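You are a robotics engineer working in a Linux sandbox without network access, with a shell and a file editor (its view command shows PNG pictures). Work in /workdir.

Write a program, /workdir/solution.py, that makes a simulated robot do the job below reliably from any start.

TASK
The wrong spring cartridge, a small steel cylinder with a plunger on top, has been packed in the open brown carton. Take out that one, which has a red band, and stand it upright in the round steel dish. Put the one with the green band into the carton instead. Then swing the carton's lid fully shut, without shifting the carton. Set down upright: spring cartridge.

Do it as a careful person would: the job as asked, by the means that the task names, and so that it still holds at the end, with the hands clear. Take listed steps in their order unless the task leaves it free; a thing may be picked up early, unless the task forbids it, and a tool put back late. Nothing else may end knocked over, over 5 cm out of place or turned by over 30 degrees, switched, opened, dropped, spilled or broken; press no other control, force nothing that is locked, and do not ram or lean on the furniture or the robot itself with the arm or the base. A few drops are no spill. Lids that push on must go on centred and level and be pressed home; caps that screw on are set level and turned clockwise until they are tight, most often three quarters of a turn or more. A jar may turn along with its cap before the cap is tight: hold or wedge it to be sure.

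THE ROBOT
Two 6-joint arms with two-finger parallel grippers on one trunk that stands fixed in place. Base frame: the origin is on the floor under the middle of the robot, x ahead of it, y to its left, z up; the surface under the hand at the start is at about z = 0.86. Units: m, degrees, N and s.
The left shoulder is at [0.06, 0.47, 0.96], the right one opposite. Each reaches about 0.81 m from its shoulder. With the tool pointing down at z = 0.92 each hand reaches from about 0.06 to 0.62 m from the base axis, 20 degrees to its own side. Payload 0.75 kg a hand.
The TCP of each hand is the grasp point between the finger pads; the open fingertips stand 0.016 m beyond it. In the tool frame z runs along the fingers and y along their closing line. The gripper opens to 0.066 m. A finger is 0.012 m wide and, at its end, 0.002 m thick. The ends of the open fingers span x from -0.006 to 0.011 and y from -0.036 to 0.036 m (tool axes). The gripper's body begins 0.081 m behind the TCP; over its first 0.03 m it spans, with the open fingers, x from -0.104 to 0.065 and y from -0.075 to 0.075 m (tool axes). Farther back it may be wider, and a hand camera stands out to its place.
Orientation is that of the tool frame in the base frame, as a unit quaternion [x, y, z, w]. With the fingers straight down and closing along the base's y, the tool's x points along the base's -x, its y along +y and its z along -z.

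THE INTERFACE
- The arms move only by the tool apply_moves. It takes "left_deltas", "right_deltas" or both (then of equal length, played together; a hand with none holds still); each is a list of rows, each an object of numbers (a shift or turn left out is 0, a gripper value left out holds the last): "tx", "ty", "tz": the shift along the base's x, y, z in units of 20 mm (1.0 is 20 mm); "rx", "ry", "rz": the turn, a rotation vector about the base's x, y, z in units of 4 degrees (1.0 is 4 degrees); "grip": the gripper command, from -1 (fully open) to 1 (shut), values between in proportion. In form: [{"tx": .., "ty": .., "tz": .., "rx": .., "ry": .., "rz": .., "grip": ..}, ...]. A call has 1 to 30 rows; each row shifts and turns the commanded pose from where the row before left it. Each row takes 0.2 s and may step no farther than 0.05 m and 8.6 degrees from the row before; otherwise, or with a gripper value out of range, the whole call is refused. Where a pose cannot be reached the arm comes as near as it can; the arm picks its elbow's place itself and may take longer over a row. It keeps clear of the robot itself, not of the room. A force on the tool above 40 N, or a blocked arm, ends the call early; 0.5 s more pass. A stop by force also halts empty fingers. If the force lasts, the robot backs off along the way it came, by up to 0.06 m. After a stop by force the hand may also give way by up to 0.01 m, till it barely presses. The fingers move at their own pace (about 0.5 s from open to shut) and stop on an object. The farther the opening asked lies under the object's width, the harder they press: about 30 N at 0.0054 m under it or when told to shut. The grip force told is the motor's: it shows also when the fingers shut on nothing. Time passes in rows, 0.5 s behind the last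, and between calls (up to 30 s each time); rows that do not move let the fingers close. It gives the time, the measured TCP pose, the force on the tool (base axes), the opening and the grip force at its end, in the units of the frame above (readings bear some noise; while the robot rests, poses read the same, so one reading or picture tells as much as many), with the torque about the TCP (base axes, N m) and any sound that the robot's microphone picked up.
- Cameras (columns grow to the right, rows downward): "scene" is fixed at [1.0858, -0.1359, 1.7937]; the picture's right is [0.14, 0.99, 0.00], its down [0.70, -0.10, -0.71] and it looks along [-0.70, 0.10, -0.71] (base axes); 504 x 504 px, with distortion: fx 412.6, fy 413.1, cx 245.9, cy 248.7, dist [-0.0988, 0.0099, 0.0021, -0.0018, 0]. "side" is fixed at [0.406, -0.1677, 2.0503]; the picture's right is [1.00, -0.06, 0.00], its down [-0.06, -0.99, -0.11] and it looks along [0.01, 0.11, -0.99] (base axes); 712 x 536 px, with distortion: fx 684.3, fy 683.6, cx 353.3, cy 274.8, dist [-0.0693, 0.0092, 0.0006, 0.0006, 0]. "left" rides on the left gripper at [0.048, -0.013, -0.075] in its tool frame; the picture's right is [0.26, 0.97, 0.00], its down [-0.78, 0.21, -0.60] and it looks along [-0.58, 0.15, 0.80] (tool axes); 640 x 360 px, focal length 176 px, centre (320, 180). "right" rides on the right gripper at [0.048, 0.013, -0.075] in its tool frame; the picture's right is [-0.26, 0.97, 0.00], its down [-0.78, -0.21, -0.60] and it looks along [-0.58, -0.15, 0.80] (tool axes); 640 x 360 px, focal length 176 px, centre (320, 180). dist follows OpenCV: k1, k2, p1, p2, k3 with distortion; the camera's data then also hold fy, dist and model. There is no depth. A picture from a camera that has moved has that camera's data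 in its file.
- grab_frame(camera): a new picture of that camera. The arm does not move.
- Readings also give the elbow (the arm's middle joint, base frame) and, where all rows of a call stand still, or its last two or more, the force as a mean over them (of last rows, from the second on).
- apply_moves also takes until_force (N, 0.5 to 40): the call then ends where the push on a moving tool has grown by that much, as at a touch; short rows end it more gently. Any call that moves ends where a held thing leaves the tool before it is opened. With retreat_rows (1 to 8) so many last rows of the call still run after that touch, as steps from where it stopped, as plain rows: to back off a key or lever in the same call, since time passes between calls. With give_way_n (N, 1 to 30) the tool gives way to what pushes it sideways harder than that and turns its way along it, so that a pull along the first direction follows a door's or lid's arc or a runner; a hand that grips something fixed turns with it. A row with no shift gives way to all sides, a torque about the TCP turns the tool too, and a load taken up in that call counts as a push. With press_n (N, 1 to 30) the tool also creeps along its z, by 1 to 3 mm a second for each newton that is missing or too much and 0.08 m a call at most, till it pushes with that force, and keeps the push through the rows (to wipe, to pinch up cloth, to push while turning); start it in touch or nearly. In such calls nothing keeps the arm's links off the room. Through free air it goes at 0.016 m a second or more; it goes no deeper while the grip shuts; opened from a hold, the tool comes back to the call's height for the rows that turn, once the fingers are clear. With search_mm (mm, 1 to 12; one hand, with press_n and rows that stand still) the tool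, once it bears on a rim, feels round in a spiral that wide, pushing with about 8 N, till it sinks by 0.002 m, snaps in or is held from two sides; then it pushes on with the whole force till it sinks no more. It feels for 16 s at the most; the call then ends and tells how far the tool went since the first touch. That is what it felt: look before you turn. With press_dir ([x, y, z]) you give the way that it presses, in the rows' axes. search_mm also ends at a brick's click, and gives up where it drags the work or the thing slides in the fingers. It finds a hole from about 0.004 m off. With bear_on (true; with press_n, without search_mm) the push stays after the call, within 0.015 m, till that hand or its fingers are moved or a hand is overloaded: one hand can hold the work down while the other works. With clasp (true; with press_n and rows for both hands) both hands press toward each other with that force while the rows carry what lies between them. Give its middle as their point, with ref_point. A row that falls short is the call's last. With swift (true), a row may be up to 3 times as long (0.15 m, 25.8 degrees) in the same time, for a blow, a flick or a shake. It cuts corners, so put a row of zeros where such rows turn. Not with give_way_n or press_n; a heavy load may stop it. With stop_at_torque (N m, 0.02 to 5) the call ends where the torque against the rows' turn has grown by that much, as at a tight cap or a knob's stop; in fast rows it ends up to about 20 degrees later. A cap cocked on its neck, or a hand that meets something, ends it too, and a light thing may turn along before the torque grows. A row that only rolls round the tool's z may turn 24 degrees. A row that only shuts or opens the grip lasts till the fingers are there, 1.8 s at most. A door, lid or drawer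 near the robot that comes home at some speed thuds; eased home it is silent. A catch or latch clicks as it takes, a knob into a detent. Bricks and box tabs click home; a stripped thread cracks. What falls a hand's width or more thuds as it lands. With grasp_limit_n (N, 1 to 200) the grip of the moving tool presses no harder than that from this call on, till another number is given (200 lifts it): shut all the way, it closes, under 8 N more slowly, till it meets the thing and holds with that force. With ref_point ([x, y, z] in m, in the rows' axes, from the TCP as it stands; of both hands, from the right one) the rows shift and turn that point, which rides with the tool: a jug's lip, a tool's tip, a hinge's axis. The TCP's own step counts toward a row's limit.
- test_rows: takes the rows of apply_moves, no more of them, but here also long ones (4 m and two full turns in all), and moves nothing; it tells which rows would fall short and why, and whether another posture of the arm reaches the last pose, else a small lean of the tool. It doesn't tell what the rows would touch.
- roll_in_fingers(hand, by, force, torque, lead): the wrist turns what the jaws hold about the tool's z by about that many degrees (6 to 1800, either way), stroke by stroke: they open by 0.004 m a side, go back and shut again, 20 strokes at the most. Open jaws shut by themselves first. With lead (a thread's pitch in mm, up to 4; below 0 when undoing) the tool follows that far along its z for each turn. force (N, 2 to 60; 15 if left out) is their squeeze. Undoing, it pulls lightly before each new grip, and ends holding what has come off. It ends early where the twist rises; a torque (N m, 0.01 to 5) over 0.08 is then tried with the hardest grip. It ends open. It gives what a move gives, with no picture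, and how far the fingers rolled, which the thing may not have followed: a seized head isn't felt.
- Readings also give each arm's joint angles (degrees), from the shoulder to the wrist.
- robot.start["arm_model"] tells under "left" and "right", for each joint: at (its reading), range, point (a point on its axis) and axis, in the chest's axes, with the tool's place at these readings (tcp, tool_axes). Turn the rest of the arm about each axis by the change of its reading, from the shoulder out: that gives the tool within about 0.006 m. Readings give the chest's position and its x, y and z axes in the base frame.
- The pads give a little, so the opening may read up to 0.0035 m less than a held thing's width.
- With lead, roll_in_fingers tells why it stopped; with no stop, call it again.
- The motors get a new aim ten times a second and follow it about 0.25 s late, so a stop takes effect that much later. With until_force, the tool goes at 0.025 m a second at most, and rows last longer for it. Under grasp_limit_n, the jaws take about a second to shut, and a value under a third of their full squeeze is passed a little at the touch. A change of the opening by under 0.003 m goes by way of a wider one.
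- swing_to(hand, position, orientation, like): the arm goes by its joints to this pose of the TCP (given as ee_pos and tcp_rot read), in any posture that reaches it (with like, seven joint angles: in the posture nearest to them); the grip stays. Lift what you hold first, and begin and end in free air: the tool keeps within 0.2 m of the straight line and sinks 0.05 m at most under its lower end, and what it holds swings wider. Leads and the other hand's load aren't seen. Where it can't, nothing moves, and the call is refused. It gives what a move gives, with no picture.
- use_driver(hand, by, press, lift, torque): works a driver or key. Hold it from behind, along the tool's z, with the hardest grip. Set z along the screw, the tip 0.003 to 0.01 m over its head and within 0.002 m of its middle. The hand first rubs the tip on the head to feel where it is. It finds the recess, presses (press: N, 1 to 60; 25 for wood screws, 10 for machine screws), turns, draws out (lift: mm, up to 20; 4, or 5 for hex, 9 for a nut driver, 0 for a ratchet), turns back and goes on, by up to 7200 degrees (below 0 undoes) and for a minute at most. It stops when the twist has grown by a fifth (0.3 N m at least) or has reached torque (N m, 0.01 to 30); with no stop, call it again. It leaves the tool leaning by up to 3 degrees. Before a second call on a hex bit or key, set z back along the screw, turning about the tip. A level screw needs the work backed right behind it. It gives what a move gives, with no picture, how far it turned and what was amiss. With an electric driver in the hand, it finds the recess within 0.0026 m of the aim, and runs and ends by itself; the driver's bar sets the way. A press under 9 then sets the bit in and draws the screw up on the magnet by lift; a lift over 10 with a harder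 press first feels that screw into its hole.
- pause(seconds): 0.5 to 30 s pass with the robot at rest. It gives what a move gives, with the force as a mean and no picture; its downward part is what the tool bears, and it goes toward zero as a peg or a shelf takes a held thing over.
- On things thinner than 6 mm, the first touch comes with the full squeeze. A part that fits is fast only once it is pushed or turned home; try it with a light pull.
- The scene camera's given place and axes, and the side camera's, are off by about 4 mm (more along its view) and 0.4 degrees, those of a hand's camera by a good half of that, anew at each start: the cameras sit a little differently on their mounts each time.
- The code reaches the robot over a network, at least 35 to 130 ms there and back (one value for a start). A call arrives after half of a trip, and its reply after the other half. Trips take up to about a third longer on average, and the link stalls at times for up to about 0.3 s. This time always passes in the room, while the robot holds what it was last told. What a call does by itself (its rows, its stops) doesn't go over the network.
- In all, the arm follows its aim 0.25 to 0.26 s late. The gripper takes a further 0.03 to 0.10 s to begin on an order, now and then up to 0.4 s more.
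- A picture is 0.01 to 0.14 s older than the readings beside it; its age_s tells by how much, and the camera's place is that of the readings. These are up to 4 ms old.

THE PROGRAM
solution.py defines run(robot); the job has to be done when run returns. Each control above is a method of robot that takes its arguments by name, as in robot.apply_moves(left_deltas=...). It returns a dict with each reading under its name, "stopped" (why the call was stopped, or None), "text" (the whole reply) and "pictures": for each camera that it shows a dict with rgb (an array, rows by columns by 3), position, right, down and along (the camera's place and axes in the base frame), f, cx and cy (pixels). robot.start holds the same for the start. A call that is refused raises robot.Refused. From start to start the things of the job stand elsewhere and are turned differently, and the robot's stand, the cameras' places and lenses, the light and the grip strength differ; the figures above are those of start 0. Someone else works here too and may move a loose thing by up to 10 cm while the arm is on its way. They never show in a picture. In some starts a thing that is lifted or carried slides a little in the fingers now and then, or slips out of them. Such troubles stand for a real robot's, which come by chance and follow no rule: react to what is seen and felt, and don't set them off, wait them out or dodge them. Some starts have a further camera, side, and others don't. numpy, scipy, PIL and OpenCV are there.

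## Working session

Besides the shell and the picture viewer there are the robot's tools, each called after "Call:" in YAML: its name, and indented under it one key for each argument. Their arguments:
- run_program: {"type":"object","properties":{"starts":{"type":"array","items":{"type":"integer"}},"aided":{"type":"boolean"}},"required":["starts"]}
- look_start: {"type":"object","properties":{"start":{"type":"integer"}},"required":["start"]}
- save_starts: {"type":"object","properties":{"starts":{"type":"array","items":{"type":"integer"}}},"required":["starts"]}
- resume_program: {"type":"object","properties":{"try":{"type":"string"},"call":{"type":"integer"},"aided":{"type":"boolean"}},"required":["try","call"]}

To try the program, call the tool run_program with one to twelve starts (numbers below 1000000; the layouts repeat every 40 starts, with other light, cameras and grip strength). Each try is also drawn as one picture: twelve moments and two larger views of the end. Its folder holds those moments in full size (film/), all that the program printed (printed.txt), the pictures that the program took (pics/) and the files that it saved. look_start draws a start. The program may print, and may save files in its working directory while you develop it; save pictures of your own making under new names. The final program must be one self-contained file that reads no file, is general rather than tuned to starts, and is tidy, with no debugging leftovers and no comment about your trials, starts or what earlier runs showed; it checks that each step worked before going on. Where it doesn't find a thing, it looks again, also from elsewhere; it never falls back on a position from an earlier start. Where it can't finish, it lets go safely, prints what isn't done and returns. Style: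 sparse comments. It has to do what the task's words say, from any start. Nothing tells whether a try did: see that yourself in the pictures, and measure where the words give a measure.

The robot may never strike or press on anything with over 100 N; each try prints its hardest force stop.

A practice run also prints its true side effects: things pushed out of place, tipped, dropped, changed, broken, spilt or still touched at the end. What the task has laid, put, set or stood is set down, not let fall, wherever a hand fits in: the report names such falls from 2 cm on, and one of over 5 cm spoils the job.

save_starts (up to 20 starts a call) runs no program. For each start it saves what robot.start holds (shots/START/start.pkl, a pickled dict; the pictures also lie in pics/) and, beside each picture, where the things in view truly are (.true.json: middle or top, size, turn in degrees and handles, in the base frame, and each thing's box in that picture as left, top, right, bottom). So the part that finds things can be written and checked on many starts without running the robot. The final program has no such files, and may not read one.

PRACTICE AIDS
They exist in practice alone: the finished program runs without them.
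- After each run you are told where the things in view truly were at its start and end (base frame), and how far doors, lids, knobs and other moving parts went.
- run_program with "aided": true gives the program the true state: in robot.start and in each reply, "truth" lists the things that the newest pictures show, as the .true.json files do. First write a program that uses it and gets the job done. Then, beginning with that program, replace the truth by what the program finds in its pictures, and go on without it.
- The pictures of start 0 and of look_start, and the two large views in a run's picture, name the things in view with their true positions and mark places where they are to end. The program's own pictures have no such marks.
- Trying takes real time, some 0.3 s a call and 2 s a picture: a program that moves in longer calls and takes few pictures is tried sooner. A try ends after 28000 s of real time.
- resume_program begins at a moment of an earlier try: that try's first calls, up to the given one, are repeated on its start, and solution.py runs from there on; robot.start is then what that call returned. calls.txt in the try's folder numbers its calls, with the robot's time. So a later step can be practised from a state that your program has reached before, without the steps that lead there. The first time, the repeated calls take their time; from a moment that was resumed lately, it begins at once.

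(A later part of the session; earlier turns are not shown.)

```bash
cd /workdir && cat src/b2_things.py src/b3_cart.py
```

```text
def lid_point(x, along, angle, out=0.0):
    """A point on the lid, in the carton's frame."""
    cos, sin = np.cos(np.radians(angle)), np.sin(np.radians(angle))
    return np.stack(np.broadcast_arrays(x, HY - along * cos + out * sin, HIGH + along * sin + out * cos), -1)


def hidden_by_carton(points, eye, lid):
    """Which points (carton frame) the walls or the lid hide from the eye."""
    x, y, z = HX - CARD / 2, HY - CARD / 2, HIGH - 0.001
    faces = [((-x, s * y, -CARD), (2 * x, 0, 0), (0, 0, z + CARD)) for s in (-1, 1)]
    faces += [((s * x, -y, -CARD), (0, 2 * y, 0), (0, 0, z + CARD)) for s in (-1, 1)]
    hinge = lid_point(-x, 0, lid, 0.001)
    faces.append((hinge, (2 * x, 0, 0), lid_point(-x, LID - CARD, lid, 0.001) - hinge))
    rays = eye - points
    hidden = np.zeros(rays.shape[:-1], bool)
    for corner, a, b in np.array(faces, float):
        normal = np.cross(a, b)
        share = (corner - points) @ normal / (rays @ normal + 1e-12)
        hit = points + share[..., None] * rays - corner
        within = np.maximum(abs(hit @ a / (a @ a) - 0.5), abs(hit @ b / (b @ b) - 0.5)) < 0.5
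        hidden |= (share > 0) & (share < 1) & within
    return hidden


def box_edges(spacing):
    """The box's rims, corners and floor edges. Tabs line the front corners, and the end walls stand a little higher."""
    x, y, z, tab = HX - CARD, HY - CARD, HIGH + CARD, HY - 2 * CARD
    half = [[(0, -HY, 0), (HX, -HY, 0), (HX, HY, 0), (0, HY, 0)],
            [(HX, -HY, 0), (HX, -HY, z), (HX, HY, z), (HX, HY, 0)],
            [(tab, -tab, CARD), (x, -tab, CARD), (x, y, CARD), (0, y, CARD)],
            [(x, -HY, z), (x, HY, z)], [(x, y, CARD), (x, y, HIGH)], [(0, y, HIGH), (x, y, HIGH)],
            [(0, -HY, HIGH), (x, -HY, HIGH)], [(0, -y, CARD), (tab, -y, CARD)]]
    return joined(line_points(np.array(chain) * (side, 1, 1), spacing) for chain in half for side in (-1, 1))


def lid_edges(angle, spacing):
    return line_points([lid_point(x, along, angle, CARD) for x, along in ((-HX, 0), (-HX, LID), (HX, LID), (HX, 0))], spacing)


def carton_frame(points, carton):
    return (points - (carton[0], carton[1], TABLE)) @ turn('z', carton[2])


def in_sight(view, edges, carton):
    keep = ~hidden_by_carton(edges[0], carton_frame(view.position, carton), carton[3])
    return edges[0][keep], edges[1][keep]


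def on_table(edges, rows):
    """The edges set on the table at each row's x, y and yaw."""
    axes = turn('z', rows[:, 2:3]).reshape(-1, 3, 3).transpose(0, 2, 1)
    return edges[0] @ axes + np.c_[rows[:, :2], np.full(len(rows), TABLE)][:, None], edges[1] @ axes


def peaks(rows, scores, count, apart):
    """Indices of the best rows that lie apart from each other."""
    found, scores = [], scores.copy()
    for _ in range(count):
        found.append(int(np.argmax(scores)))
        scores[np.linalg.norm(rows[:, :2] - rows[found[-1], :2], axis=1) < apart] = -np.inf
    return found


def in_batches(score, rows, size=2000):
    return np.concatenate([score(rows[i:i + size]) for i in range(0, len(rows), size)])


def lid_angle(views, carton, angles):
    scores = np.zeros(len(angles))
    for view, (i, angle) in itertools.product(views, enumerate(angles)):
        points, directions = on_table(lid_edges(angle, 0.01), np.array([carton[:3]]))
        scores[i] += view.match(points, directions, 1.5).mean()
    return angles[np.argmax(scores)]


def find_carton(views):
    """How well an open carton fits at best, and its (x, y, yaw, lid angle)."""
    def scorer(guess, spacing, blur, with_lid, used):
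        edges = joined([box_edges(spacing)] + [lid_edges(guess[3], spacing)] * with_lid)
        shown = [(view, in_sight(view, edges, guess)) for view in used]
        return lambda rows: np.mean([view.match(*on_table(e, rows), blur).mean(1) for view, e in shown], 0)

    rows = grid(np.arange(0.25, 0.7, 0.01), np.arange(-0.35, 0.3, 0.01), np.arange(-30, 31, 6))
    scores = in_batches(scorer((*rows.mean(0), 110), 0.04, 2.5, False, views), rows)
    fits = []
    for i in peaks(rows, scores, 4, 0.025):
        row, _ = climb(scorer((*rows[i], 110), 0.02, 1.5, False, views), rows[i], (0.006, 0.006, 3), 5, 80)
        lid = lid_angle(views, row, np.arange(20, 176, 2))
        each = [climb(scorer((*row, lid), 0.01, 0.7, True, [view]), row, (0.004, 0.004, 1), 5, 64) for view in views]
        fits.append((np.mean([fit for _, fit in each]), np.r_[np.mean([row for row, _ in each], 0), lid]))
    return max(fits, key=first)


def dish_edges(count):
    return joined([ring_points(DISH_RADIUS, DISH_HIGH, count), ring_points(DISH_INNER, DISH_FLOOR, count * 2 // 3)])


def find_dish(views):
    """How well the dish fits at best, and its (x, y)."""
    edges = dish_edges(36)

    def scorer(blur, used):
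        def score(rows):
            points = edges[0] + np.c_[rows, np.full(len(rows), TABLE)][:, None]
            return np.mean([view.match(points, edges[1], blur).mean(1) for view in used], 0)
        return score

    rows = grid(np.arange(0.15, 0.7, 0.006), np.arange(-0.7, 0.3, 0.006))
    fits = []
    for i in peaks(rows, in_batches(scorer(2, views), rows), 4, 0.02):
        each = [climb(scorer(0.7, [view]), rows[i], (0.005, 0.005), 5, 64) for view in views]
        weights = np.maximum([fit for _, fit in each], 0.01) ** 2
        fits.append((np.mean([fit for _, fit in each]), np.average([row for row, _ in each], 0, weights)))
    return max(fits, key=first)


def fit_mount(view, position, axes, gap):
    """How far a hand camera sits off its given place (tool frame), by the outline of the open fingertips."""
    half = 500 * gap + 1.3
    chains = ([(-7.9, half, -14), (-2.6, half, 18.6), (5.9, half, 18.6)], [(5.9, half + 4.6, 18.6), (14.8, half + 12.9, -14)])
    points, directions = joined(line_points(np.array(chain) * (1, side, 1) / 1000, 0.002)
                                for chain in chains for side in (-1, 1))
    offset = np.zeros(3)
    for blur, spread in ((2, 0.0025), (0.7, 0.0008)):
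        offset, fit = climb(lambda rows: view.match((points - rows[:, None]) @ axes.T + position, directions @ axes.T, blur).mean(1)
                            - 0.002 * ((rows / 0.002) ** 2).sum(1), offset, [spread] * 3)
    return offset * (fit > 0.5)


def fit_hand(view, edges, spread):
    """The shift and turn of the hand about its TCP that lay the edges on the picture, and how well they fit."""
    pivot = view.position - view.tcp

    def scorer(guess, blur):
        def unmoved(rows):
            back = Rotation.from_rotvec(rows[:, 3:], degrees=True).as_matrix()
            return (edges[0] - view.position - rows[:, None, :3]) @ back + view.position, edges[1] @ back

        count = max(view.sees(unmoved(guess[None])[0]).sum(), 30)
        return lambda rows: (view.match(*unmoved(rows), blur).sum(1) / count
                             - 0.002 * ((rows / spread) ** 2).sum(1))

    spread = np.array(spread)
    row = np.zeros(6)
    for blur, share, count in ((5, 1, 400), (2, 0.35, 160), (0.7, 0.12, 120)):
        row, fit = climb(scorer(row, blur), row, share * spread, 10, count)
    spun = Rotation.from_rotvec(row[3:], degrees=True).as_matrix()
    return row[:3] + pivot - spun @ pivot, spun, fit


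def across(axis):
    """Two unit vectors square to the axis and to each other."""
    side = unit(np.cross(axis, (0.31, 0.95, 0.02)))
    return side, np.cross(axis, side)


def blob_scores(view, middles):
    """How much each place looks like a small steel thing alone on wood or card."""
    tones = view.tones(0.8)
    one, other = across(unit(middles - view.position))

    def disc(radius, count):
        offsets = ring_points(radius, 0, count)[0]
        return view.pixels(middles[:, None] + offsets[:, :1] * one[:, None] + offsets[:, 1:2] * other[:, None])

    inner, outer = disc(0.007, 6), disc(0.026, 12)
    inside, around = view.sample(tones, inner), view.sample(tones, outer)
    ground = np.median(around, 1, keepdims=True)
    warm = np.float32([0, 0.5, 1])
    cooler = np.quantile(around @ warm, 0.25, axis=1) - (inside @ warm).mean(1)
    stands_out = np.minimum(np.abs(inside - ground)[..., 0], 0.4).mean(1)
    untidy = np.quantile(np.abs(around - ground)[..., 0], 0.65, axis=1)
    seen = view.sample(view.free, inner).min(1) * (view.sample(view.free, outer).mean(1) > 0.6)
    return seen * (cooler + 0.3 * stands_out - 0.6 * untidy)


def hidden_from(view, points, carton):
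    return hidden_by_carton(carton_frame(points, carton), carton_frame(view.position, carton), carton[3])


def bench_grid(world, step):
    """Points over the stretch of bench before and beside the carton."""
    return grid(np.arange(0.17, 0.62, step), np.arange(-0.62, world.carton[1] + 0.15, step), [TABLE])


def as_map(points, values):
    return values.reshape(len(np.unique(points[:, 0])), -1)


def likely_spots(views, world, near=None):
    """Middles of what may be cartridges on the bench or in the carton, likeliest first."""
    if near is None:
        middles = bench_grid(world, 0.004) + STANDING * UP
    else:
        middles = grid(*[centre + np.arange(-0.14, 0.14, 0.003) for centre in near[:2]], [TABLE + STANDING])
    total = np.zeros(len(middles))
    for view in views:
        scores = in_batches(lambda rows: blob_scores(view, rows), middles, 10000)
        scores = as_map(middles, np.float32(np.maximum(scores, 0) * ~hidden_from(view, middles, world.carton)))
        slack = cv2.dilate(scores, np.ones((5, 5))) if len(views) > 1 else scores
        total += (0.7 * slack + 0.3 * scores).ravel() / len(views)
    x, y, _ = np.abs(carton_frame(middles, world.carton)).T
    total[np.abs(np.maximum(x - HX, y - HY)) < 0.008] = 0
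    total[np.linalg.norm(middles[:, :2] - world.dish, axis=1) < DISH_RADIUS] = 0
    return [middles[i] for i in peaks(middles, total, 3, 0.03) if total[i] > 0.06]


def bare_spots(views, world):
    """Places on the bench with nothing but wood round them, the barest first."""
    points = bench_grid(world, 0.005)
    from_dish = np.linalg.norm(points[:, :2] - world.dish, axis=1) - DISH_RADIUS
    bare = np.zeros(len(points), bool)
    for view in views:
        tones = view.sample(view.tones(), view.pixels(points[:, None]))[:, 0]
        seen = ~hidden_from(view, points, world.carton) & (from_dish > 0)
        wood = np.median(tones[seen & (from_dish < 0.06)], 0)
        bare |= seen & (np.abs(tones - wood) < (0.4, 0.07, 0.11)).all(1)
    bare &= (np.abs(carton_frame(points, world.carton))[:, :2] > (HX, HY)).any(1)
    room = 0.005 * cv2.distanceTransform(np.pad(as_map(points, np.uint8(bare)), 1), cv2.DIST_L2, 5)[1:-1, 1:-1].ravel()
    return [points[i] for i in peaks(points, room, 24, 0.045) if room[i] > min(0.04, 0.8 * room.max())]


def cartridge_edges(eye):
    """The edges of a cartridge that an eye at this place (in its own frame) sees."""
    (foot, bottom, foot_top), (_, _, top), _, (head, _, head_top) = SHAPE
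    corners = ring_points(foot / np.cos(np.pi / 6), 0, 6)[0]
    side = unit(np.cross(UP, eye))
    points, directions = joined(
        [ring_points(head, head_top, 18)] + [ring_points(BODY, z, 28) for z in (top, *BAND)]
        + [line_points(np.vstack([corners, corners[:1]]) + z * UP, 0.003) for z in (bottom, foot_top)]
        + [line_points([corner + bottom * UP, corner + foot_top * UP], 0.003) for corner in corners]
        + [line_points([s * r * side + z * UP for z in ends], 0.002) for r, *ends in SHAPE[1:3] for s in (-1, 1)])
    toward = unit(eye - points)
    rays = points[:, None] + np.arange(0.002, 0.05, 0.001)[:, None] * toward[:, None]
    radius, height = np.hypot(rays[..., 0], rays[..., 1]), rays[..., 2]
    hidden = np.any([(radius < r - 3e-4) & (height > low) & (height < high) for r, low, high in SHAPE], (0, 2))
    keep = ~hidden & (np.abs((toward * directions).sum(1)) < 0.8)
    return points[keep], directions[keep]


def band_arcs(eye):
    """Arcs below, on and above the band that face an eye at this place (in the cartridge's frame)."""
    angles = np.arctan2(eye[1], eye[0]) + np.radians(np.arange(-48, 49, 16))
    return np.array([(BODY * np.cos(a), BODY * np.sin(a), z) for z in (-0.006, np.mean(BAND), 0.012) for a in angles])


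def band_redness(view, arcs):
    """How much redder (or, below zero, greener) the band is than the steel on both sides, for each set of arcs."""
    below, band, above = view.sample(view.redness, view.pixels(arcs)).reshape(len(arcs), 3, -1).mean(2).T
    return np.median([band - below, band - above, 0 * band], 0)


def fit_cartridge(view, middle, axes, within, depth=0.006):
    """Middle, axis, fit and band redness of the cartridge near this place whose axis is near one of those given."""
    sight = unit(middle - view.position)
    shifts = np.array([*across(sight), sight])

    def pose(base, rows):
        """Middles, and frames with the axes as rows, for shifts, tilts and a spin."""
        leaning = Rotation.from_rotvec(rows[:, 3:5] @ base[:2], degrees=True).as_matrix()
        frames = leaning @ base.T @ turn('z', rows[:, 5:]).reshape(-1, 3, 3)
        return (middle + rows[:, :3] @ shifts)[:, None], frames.transpose(0, 2, 1)

    def scorer(base, guess, blur):
        ((centre,),), (frame,) = pose(base, guess[None])
        eye = frame @ (view.position - centre)
        (points, directions), arcs = cartridge_edges(eye), band_arcs(eye)
        count = max(view.sees(points @ frame + centre).sum(), 0.7 * len(points))

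        def score(rows):
            centres, frames = pose(base, rows)
            edges = view.match(points @ frames + centres, directions @ frames, blur).sum(1) / count
            band = 0.15 * np.tanh(np.abs(band_redness(view, arcs @ frames + centres)) / 0.2)
            return edges + band - 0.004 * ((rows[:, 2:5] / (depth, 5, 5)) ** 2).sum(1)
        return score

    pixel = np.linalg.norm(middle - view.position) / view.focal[0]
    steps = np.arange(-within, within + 1e-6, 1.3 * pixel)
    rows = grid(steps, steps, [0], [0], [0], [0])
    starts = []
    for axis in axes:
        base = np.array([*across(axis), axis])
        scores = in_batches(scorer(base, np.zeros(6), 1.0), rows)
        starts += [(scores[i], base, rows[i]) for i in peaks(rows, scores, 3, 0.004)]
    fits = []
    for (_, base, row), spin in itertools.product(starts[:1] + sorted(starts[1:], key=first)[-3:], (-20, 0, 20)):
        row = row + (0, 0, 0, 0, 0, spin)
        row, fit = climb(scorer(base, row, 0.8), row, (pixel, pixel, depth * 0.7, 3.5, 3.5, 7), 7, 96)
        fits.append((fit, base, row))
    _, base, row = max(fits, key=first)
    row, fit = climb(scorer(base, row, 0), row, (pixel / 2, pixel / 2, 0.002, 2, 2, 4), 10, 128)
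    ((centre,),), (frame,) = pose(base, row[None])
    arcs = band_arcs(frame @ (view.position - centre)) @ frame + centre
    return centre, frame[2], fit, band_redness(view, arcs[None])[0]
```

```bash
cd /workdir && cat src/c_plan.py src/d_arm.py
```

```text
def box_points(low, high, step=11):
    """Points along the edges of a box."""
    points = grid(*[np.linspace(a, b, int(np.ceil((b - a) / step)) + 1) for a, b in zip(low, high)])
    return points[((points == low) | (points == high)).sum(1) >= 2]


def hand_points(hand, gap):
    """Points on the gripper's rail, body, cameras and fingers, in its tool frame. The last eight are its tips."""
    parts = [box_points((-18, -75, -101), (18, 75, -75)),
             box_points((-38, -20, -135), (28, 20, -92), 22),
             box_points((-22, -30, -215), (22, 30, -135), 30),
             box_points((-8, -8, -8), (8, 8, 8), 16) @ turn('y', -36).T + (54, 13 if hand == 'right' else -13, -83),
             box_points((-21, -21, -13), (21, 21, 13), 14) @ turn('y', 25).T + (-83, 0, -117)]
    for z, low, high, thick in ((-58, -29, 26, 27), (-42, -26, 26, 25), (-28, -21, 21, 20), (-14, -15, 16, 14),
                                (1, -10, 12, 8), (16, -4, 8, 2)):
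        parts.append([(x, side * (gap * 500 + y), z) for x in (low, high) for y in (0, thick) for side in (-1, 1)])
    return np.vstack(parts) / 1000


def box_distance(*beyond):
    """Signed distance from a box, given how far beyond its faces the points lie along each axis."""
    outside = np.sqrt(sum(np.maximum(b, 0) ** 2 for b in beyond))
    return outside + np.minimum(np.maximum.reduce(beyond), 0)


def clearance(points, world):
    """Least distance of each set of points from the carton's walls and lid, the dish and the idle cartridge.

    Walls and lid count as thick on the side away from a set's last point, so that no set can straddle them.
    """
    x, y, z = np.moveaxis(carton_frame(points, world.carton).astype(np.float32), -1, 0)
    x, y, z = np.abs(x), y - HY, z - HIGH
    cos, sin = float(np.cos(np.radians(world.carton[3]))), float(np.sin(np.radians(world.carton[3])))
    along, inward = z * sin - y * cos, -z * cos - y * sin
    outward = box_distance(x - HX, np.abs(y + HY) - HY) + CARD / 2
    flaps = np.abs(inward - 0.012) - 0.012
    radius = np.linalg.norm(points[..., :2] - world.dish, axis=-1)

    def sheet(offset):
        return np.abs(offset + 0.012 * np.sign(offset[..., -1:])) - 0.012 - 0.7 * CARD

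    return np.minimum.reduce([
        box_distance(sheet(outward), z - CARD * (x > HX - 2 * CARD)),
        box_distance(x - HX, np.abs(along - LID / 2) - LID / 2, sheet(inward)),
        box_distance(x - 0.072, np.abs(along - 0.161) - CARD, flaps),
        box_distance(np.abs(x - 0.115) - CARD, np.abs(along - 0.085) - 0.068, flaps),
        box_distance(np.abs(radius - DISH_RADIUS + 0.006) - 0.006, z + HIGH - DISH_HIGH),
        *(np.linalg.norm(points - middle, axis=-1) - 0.024 for middle in world.bystanders())]).min(-1)


def posture(hand, position, axes):
    """How far the arm stays inside its reach and its joints' ranges (10 degrees count as 0.01), and its forearm."""
    z = axes[..., 2]
    wrist = position - WRIST * z - SHOULDER[hand]
    span = np.linalg.norm(wrist, axis=-1, keepdims=True)
    out = unit(wrist * (1, 1, 0))
    bend = (UPPER_ARM ** 2 + span ** 2 - FOREARM ** 2) / (2 * UPPER_ARM * span)
    rise = np.arcsin(wrist[..., 2:] / span) + np.arccos(np.clip(bend, -1, 1))
    forearm = unit(wrist - UPPER_ARM * (np.cos(rise) * out + np.sin(rise) * UP))
    hinge = unit(np.cross(forearm, z))
    pitch, roll, twist = (np.degrees(np.arccos(np.clip((a * b).sum(-1), -1, 1)))
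                          for a, b in ((forearm, z), (hinge, axes[..., 1]), (hinge, np.cross(UP, out))))
    bracket = 0.083 * z - 0.085 * axes[..., 0]
    to_forearm = np.linalg.norm(bracket - np.minimum((bracket * forearm).sum(-1, keepdims=True), 0) * forearm, axis=-1)
    margin = np.minimum.reduce([0.594 - span[..., 0], span[..., 0] - 0.2, to_forearm - 0.065,
                                (119 - pitch) / 1000, (pitch - 15) / 1000, (164 - roll) / 1000, (78 - twist) / 1000])
    return margin, (SHOULDER[hand] + wrist)[:, None] - np.arange(0, 0.25, 0.03)[:, None] * forearm[:, None]


def rate(arm, poses, world, gap=OPEN, enough=ROOM):
    """The room round the hand, its load and the forearm at each pose, up to enough. Out of reach rates below zero."""
    axes = tool_axes(poses[:, 3:])
    margin, forearm = posture(arm.hand, poses[:, :3] - arm.shift, arm.twist.T @ axes)
    rating = np.where(margin < 0, 5 * margin - 0.03, 0.1 * np.minimum(margin - 0.01, 0))
    near = margin > -0.005
    frames, origins = axes[near].transpose(0, 2, 1), poses[near, None, :3]
    cloud = hand_points(arm.hand, gap) @ frames + origins
    height = cloud[..., 2] - TABLE - DISH_FLOOR * (np.linalg.norm(cloud[..., :2] - world.dish, axis=-1) < DISH_INNER)
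    room = [clearance(cloud, world), clearance(forearm[near], world) - 0.03,
            height[:, :-8].min(1) + 0.005, 5 * height[:, -8:].min(1)]
    if arm.load is not None:
        room.append(clearance(np.array([arm.load.middle - 0.008 * arm.load.axis]) @ frames + origins, world) - 0.017)
    rating[near] += np.minimum(np.minimum.reduce(room), enough)
    return rating


def bearing(hand, point):
    x, y, _ = point - SHOULDER[hand]
    return np.degrees(np.arctan2(y, x))


def farthest_shoulder(points):
    return np.maximum(*(np.linalg.norm(points - shoulder, axis=-1) for shoulder in SHOULDER.values()))


def trials(arm, spots, leans=LEANS, tilts=(0,)):
    """Poses at these spots, at all yaws that the wrist allows."""
    yaws = np.arange(-160, 161, 10)
    return np.vstack([grid(*spot[:, None], bearing(arm.hand, spot) + yaws, leans, tilts) for spot in spots])


def anchored(rows, anchor):
    """The hand's poses that bring the anchor (a point in its tool frame) to each row's place."""
    return np.c_[rows[:, :3] - tool_axes(rows[:, 3:]) @ anchor, rows[:, 3:]]


def roomiest(arm, world, rows, anchor, cost, spread=None):
    """The rating and the pose of the hand that is best at these trial poses of the anchor, or within spread of them."""
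    def score(rows):
        scores = -cost(rows) - 1e-5 * np.abs(rows[:, 3] - arm.pose[3])
        worth = scores >= scores.max() - ROOM
        scores[worth] += rate(arm, anchored(rows[worth], anchor), world)
        return np.where(worth, scores, -np.inf)

    scores = score(rows)
    row, rating = rows[np.argmax(scores)], scores.max()
    if spread is not None:
        row, rating = climb(score, row, spread, 6, 80)
    return rating, anchored(row[None], anchor)[0]


def stance(axis):
    """The lean at which a cartridge stands upright that is held with this axis (tool frame)."""
    return np.degrees(np.arctan2(-axis[..., 0], -axis[..., 2]))


def way_out(arm, pose, world):
    """Poses from this one up to where even a load that has slid down clears the carton, each as roomy as it can be."""
    path = [pose]
    while path[-1][2] < TABLE + HIGH + (0.05 if arm.load is None else 0.075):
        last = path[-1]
        sideways = (0,) if len(path) < 3 else (-0.005, 0, 0.005)
        steps = grid((-0.012, -0.006, -0.003, 0, 0.003, 0.006, 0.012), sideways, (LEVEL,), (-5, 0, 5), (-3, 0, 3), (-2, 0, 2))
        if rate(arm, last[None] + (0, 0, LEVEL, 0, 0, 0), world)[0] > ROOM - 1e-4:
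            steps = np.array([[0, 0, LEVEL, 0, 0, 0]])
        effort = np.abs(steps) @ (0.04, 0.06, 0, 4e-5, 1.6e-4, 1.6e-4)
        steps[:, :3] = steps[:, :3] @ turn('z', last[3]).T
        path.append((last + steps)[np.argmax(rate(arm, last + steps, world) - effort)])


def between(corners):
    """Poses in short steps along the straight lines through the corners."""
    path = [corners[0]]
    for a, b in zip(corners, corners[1:]):
        count = int(max(np.linalg.norm((b - a)[:3]) / 0.03, np.linalg.norm((b - a)[3:]) / 7))
        path.extend(np.linspace(a, b, count + 2)[1:])


def route(arm, goal, world):
    """A clear way from the arm's pose to the goal: straight, or else round by the best pose between them."""
    start, gap = arm.pose, arm.gap + 0.003
    enough = rate(arm, np.array([start, goal]), world, gap).min() - 0.003
    middle, shares = (start + goal) / 2, np.linspace(0, 1, 13)[1:, None, None]

    def score(vias):
        poses = np.concatenate([end + shares * (vias - end) for end in (start, goal)])
        rooms = rate(arm, poses.reshape(-1, 6), world, gap, 2 * ROOM).reshape(len(poses), -1)
        detour = np.abs(vias - middle) @ (0.02, 0.02, 0.02, 5e-5, 5e-5, 3e-4)
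        return rooms.min(0) + rooms.mean(0) - detour - np.maximum(min(start[2], goal[2]) - vias[:, 2], 0)

    ways = []
    for spread in (0, 1, 2.5):
        path = between([start, goal])
        if spread:
            via = climb(score, middle + (0, 0, 0.03, 0, 0, 0), spread * np.array((0.05, 0.05, 0.04, 15, 12, 3)), 6, 64)[0]
            path = between([start, via, via, goal])
        ways.append((rate(arm, path, world, gap).min(), path))
        if ways[-1][0] > enough:
            break
    room, path = max(ways, key=first)
    if room < min(enough, 0.01):
        raise Setback('there is no clear way')
    return path


class Arm:
    """One arm. Its soft joints trail the aim, and the hand lies off its readings by a shift and a twist."""

    def __init__(self, robot, hand):
        self.robot, self.hand = robot, hand
        self.shift, self.twist = np.zeros(3), np.eye(3)
        self.load = None
        self.read(robot.start)
        self.rebase()
        self.home = self.pose
        self.mount = fit_mount(View(robot.start['pictures'][hand]), self.position, self.axes, self.gap)

    def read(self, reply):
        self.reading = np.array(reply[self.hand + '_ee_pos']), Rotation.from_quat(reply[self.hand + '_tcp_rot'])
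        self.gap = reply[self.hand + '_finger_gap']

    def rebase(self):
        """Take the pose and the aim from where the hand is."""
        yaw, lean, tilt = Rotation.from_matrix(self.axes * (-1, 1, -1)).as_euler('ZYX', degrees=True)
        ahead = bearing(self.hand, self.position)
        self.aim, self.pose = self.reading, np.r_[self.position, ahead + (yaw - ahead + 180) % 360 - 180, -lean, tilt]

    @property
    def position(self):
        return self.reading[0] + self.shift

    @property
    def axes(self):
        return self.twist @ self.reading[1].as_matrix()

    def as_read(self, pose):
        return pose[:3] - self.shift, Rotation.from_matrix(self.twist.T @ tool_axes(pose[3:]))

    def send(self, aims, step=0.035, gap=None, rest=1):
        """Move the aim through (position, rotation) pairs."""
        rows = []
        for aim in aims:
            shift, spin = aim[0] - self.aim[0], (aim[1] * self.aim[1].inv()).as_rotvec(degrees=True)
            count = max(1, int(np.ceil(max(np.linalg.norm(shift) / step, np.linalg.norm(spin) / 8))))
            values = np.r_[shift / 0.02, spin / 4] / count
            rows += [dict(zip(('tx', 'ty', 'tz', 'rx', 'ry', 'rz'), values.tolist())) for _ in range(count)]
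            self.aim = aim
        rows += [{'tx': 0.0} for _ in range(rest)]
        if gap is not None:
            rows[0]['grip'] = 1 - 2 * gap / MAX_GAP
        trouble = None
        while rows and not trouble:
            reply = self.robot.apply_moves(**{self.hand + '_deltas': rows[:30]})
            self.read(reply)
            rows, trouble = rows[30:], reply['stopped']
        if trouble:
            self.rebase()
        if self.load is not None and self.gap < 0.005:
            self.load, trouble = None, 'the cartridge slipped out of the fingers'
        if trouble:
            raise Setback(trouble)

    def follow(self, path, **options):
        self.pose = path[-1]
        self.send([self.as_read(pose) for pose in path], **options)

    def reach(self, pose, within=0.003, tries=4):
        """Move the aim by what is missing, till the hand is at the pose. Returns how far off it ends."""
        self.pose = pose
        position, rotation = self.as_read(pose)
        for tried in itertools.count():
            shift, spin = position - self.reading[0], rotation * self.reading[1].inv()
            off = max(np.linalg.norm(shift), 0.06 * spin.magnitude())
            if off < within or tried == tries:
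                return off
            lead = np.clip(self.aim[0] + shift - position, -0.015, (0.015, 0.015, 0.03))
            lead_spin = np.clip((spin * self.aim[1] * rotation.inv()).as_rotvec(), -0.1, 0.1)
            self.send([(position + lead, Rotation.from_rotvec(lead_spin) * rotation)], step=0.012)

    def touch_down(self, height, doubt, stalls):
        """Sink in short steps till the hand stalls within doubt of this height, or is that far below it."""
        stalled = 0
        for _ in range(16):
            above = self.position[2] - height
            if above < -doubt or stalled == stalls or self.aim[0][2] < self.reading[0][2] - 0.018:
                return
            step = np.clip(above - doubt, 0.0025, 0.008)
            self.send([(self.aim[0] - step * UP, self.aim[1])], step=0.004)
            stalled = stalled + 1 if above < doubt and height + above - self.position[2] < 0.001 else 0

    def grip(self, gap):
        self.send([], gap=gap, rest=3)

    def look(self):
        return View(self.robot.grab_frame(camera=self.hand)['pictures'][self.hand], self)

    def correct(self, view, shift, twist):
        """Take up the height and the twist that a picture showed; the rest of the shift is the landmark's."""
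        view.move(shift * UP, twist)
        self.shift, self.twist = self.shift + shift * UP, twist @ self.twist
```

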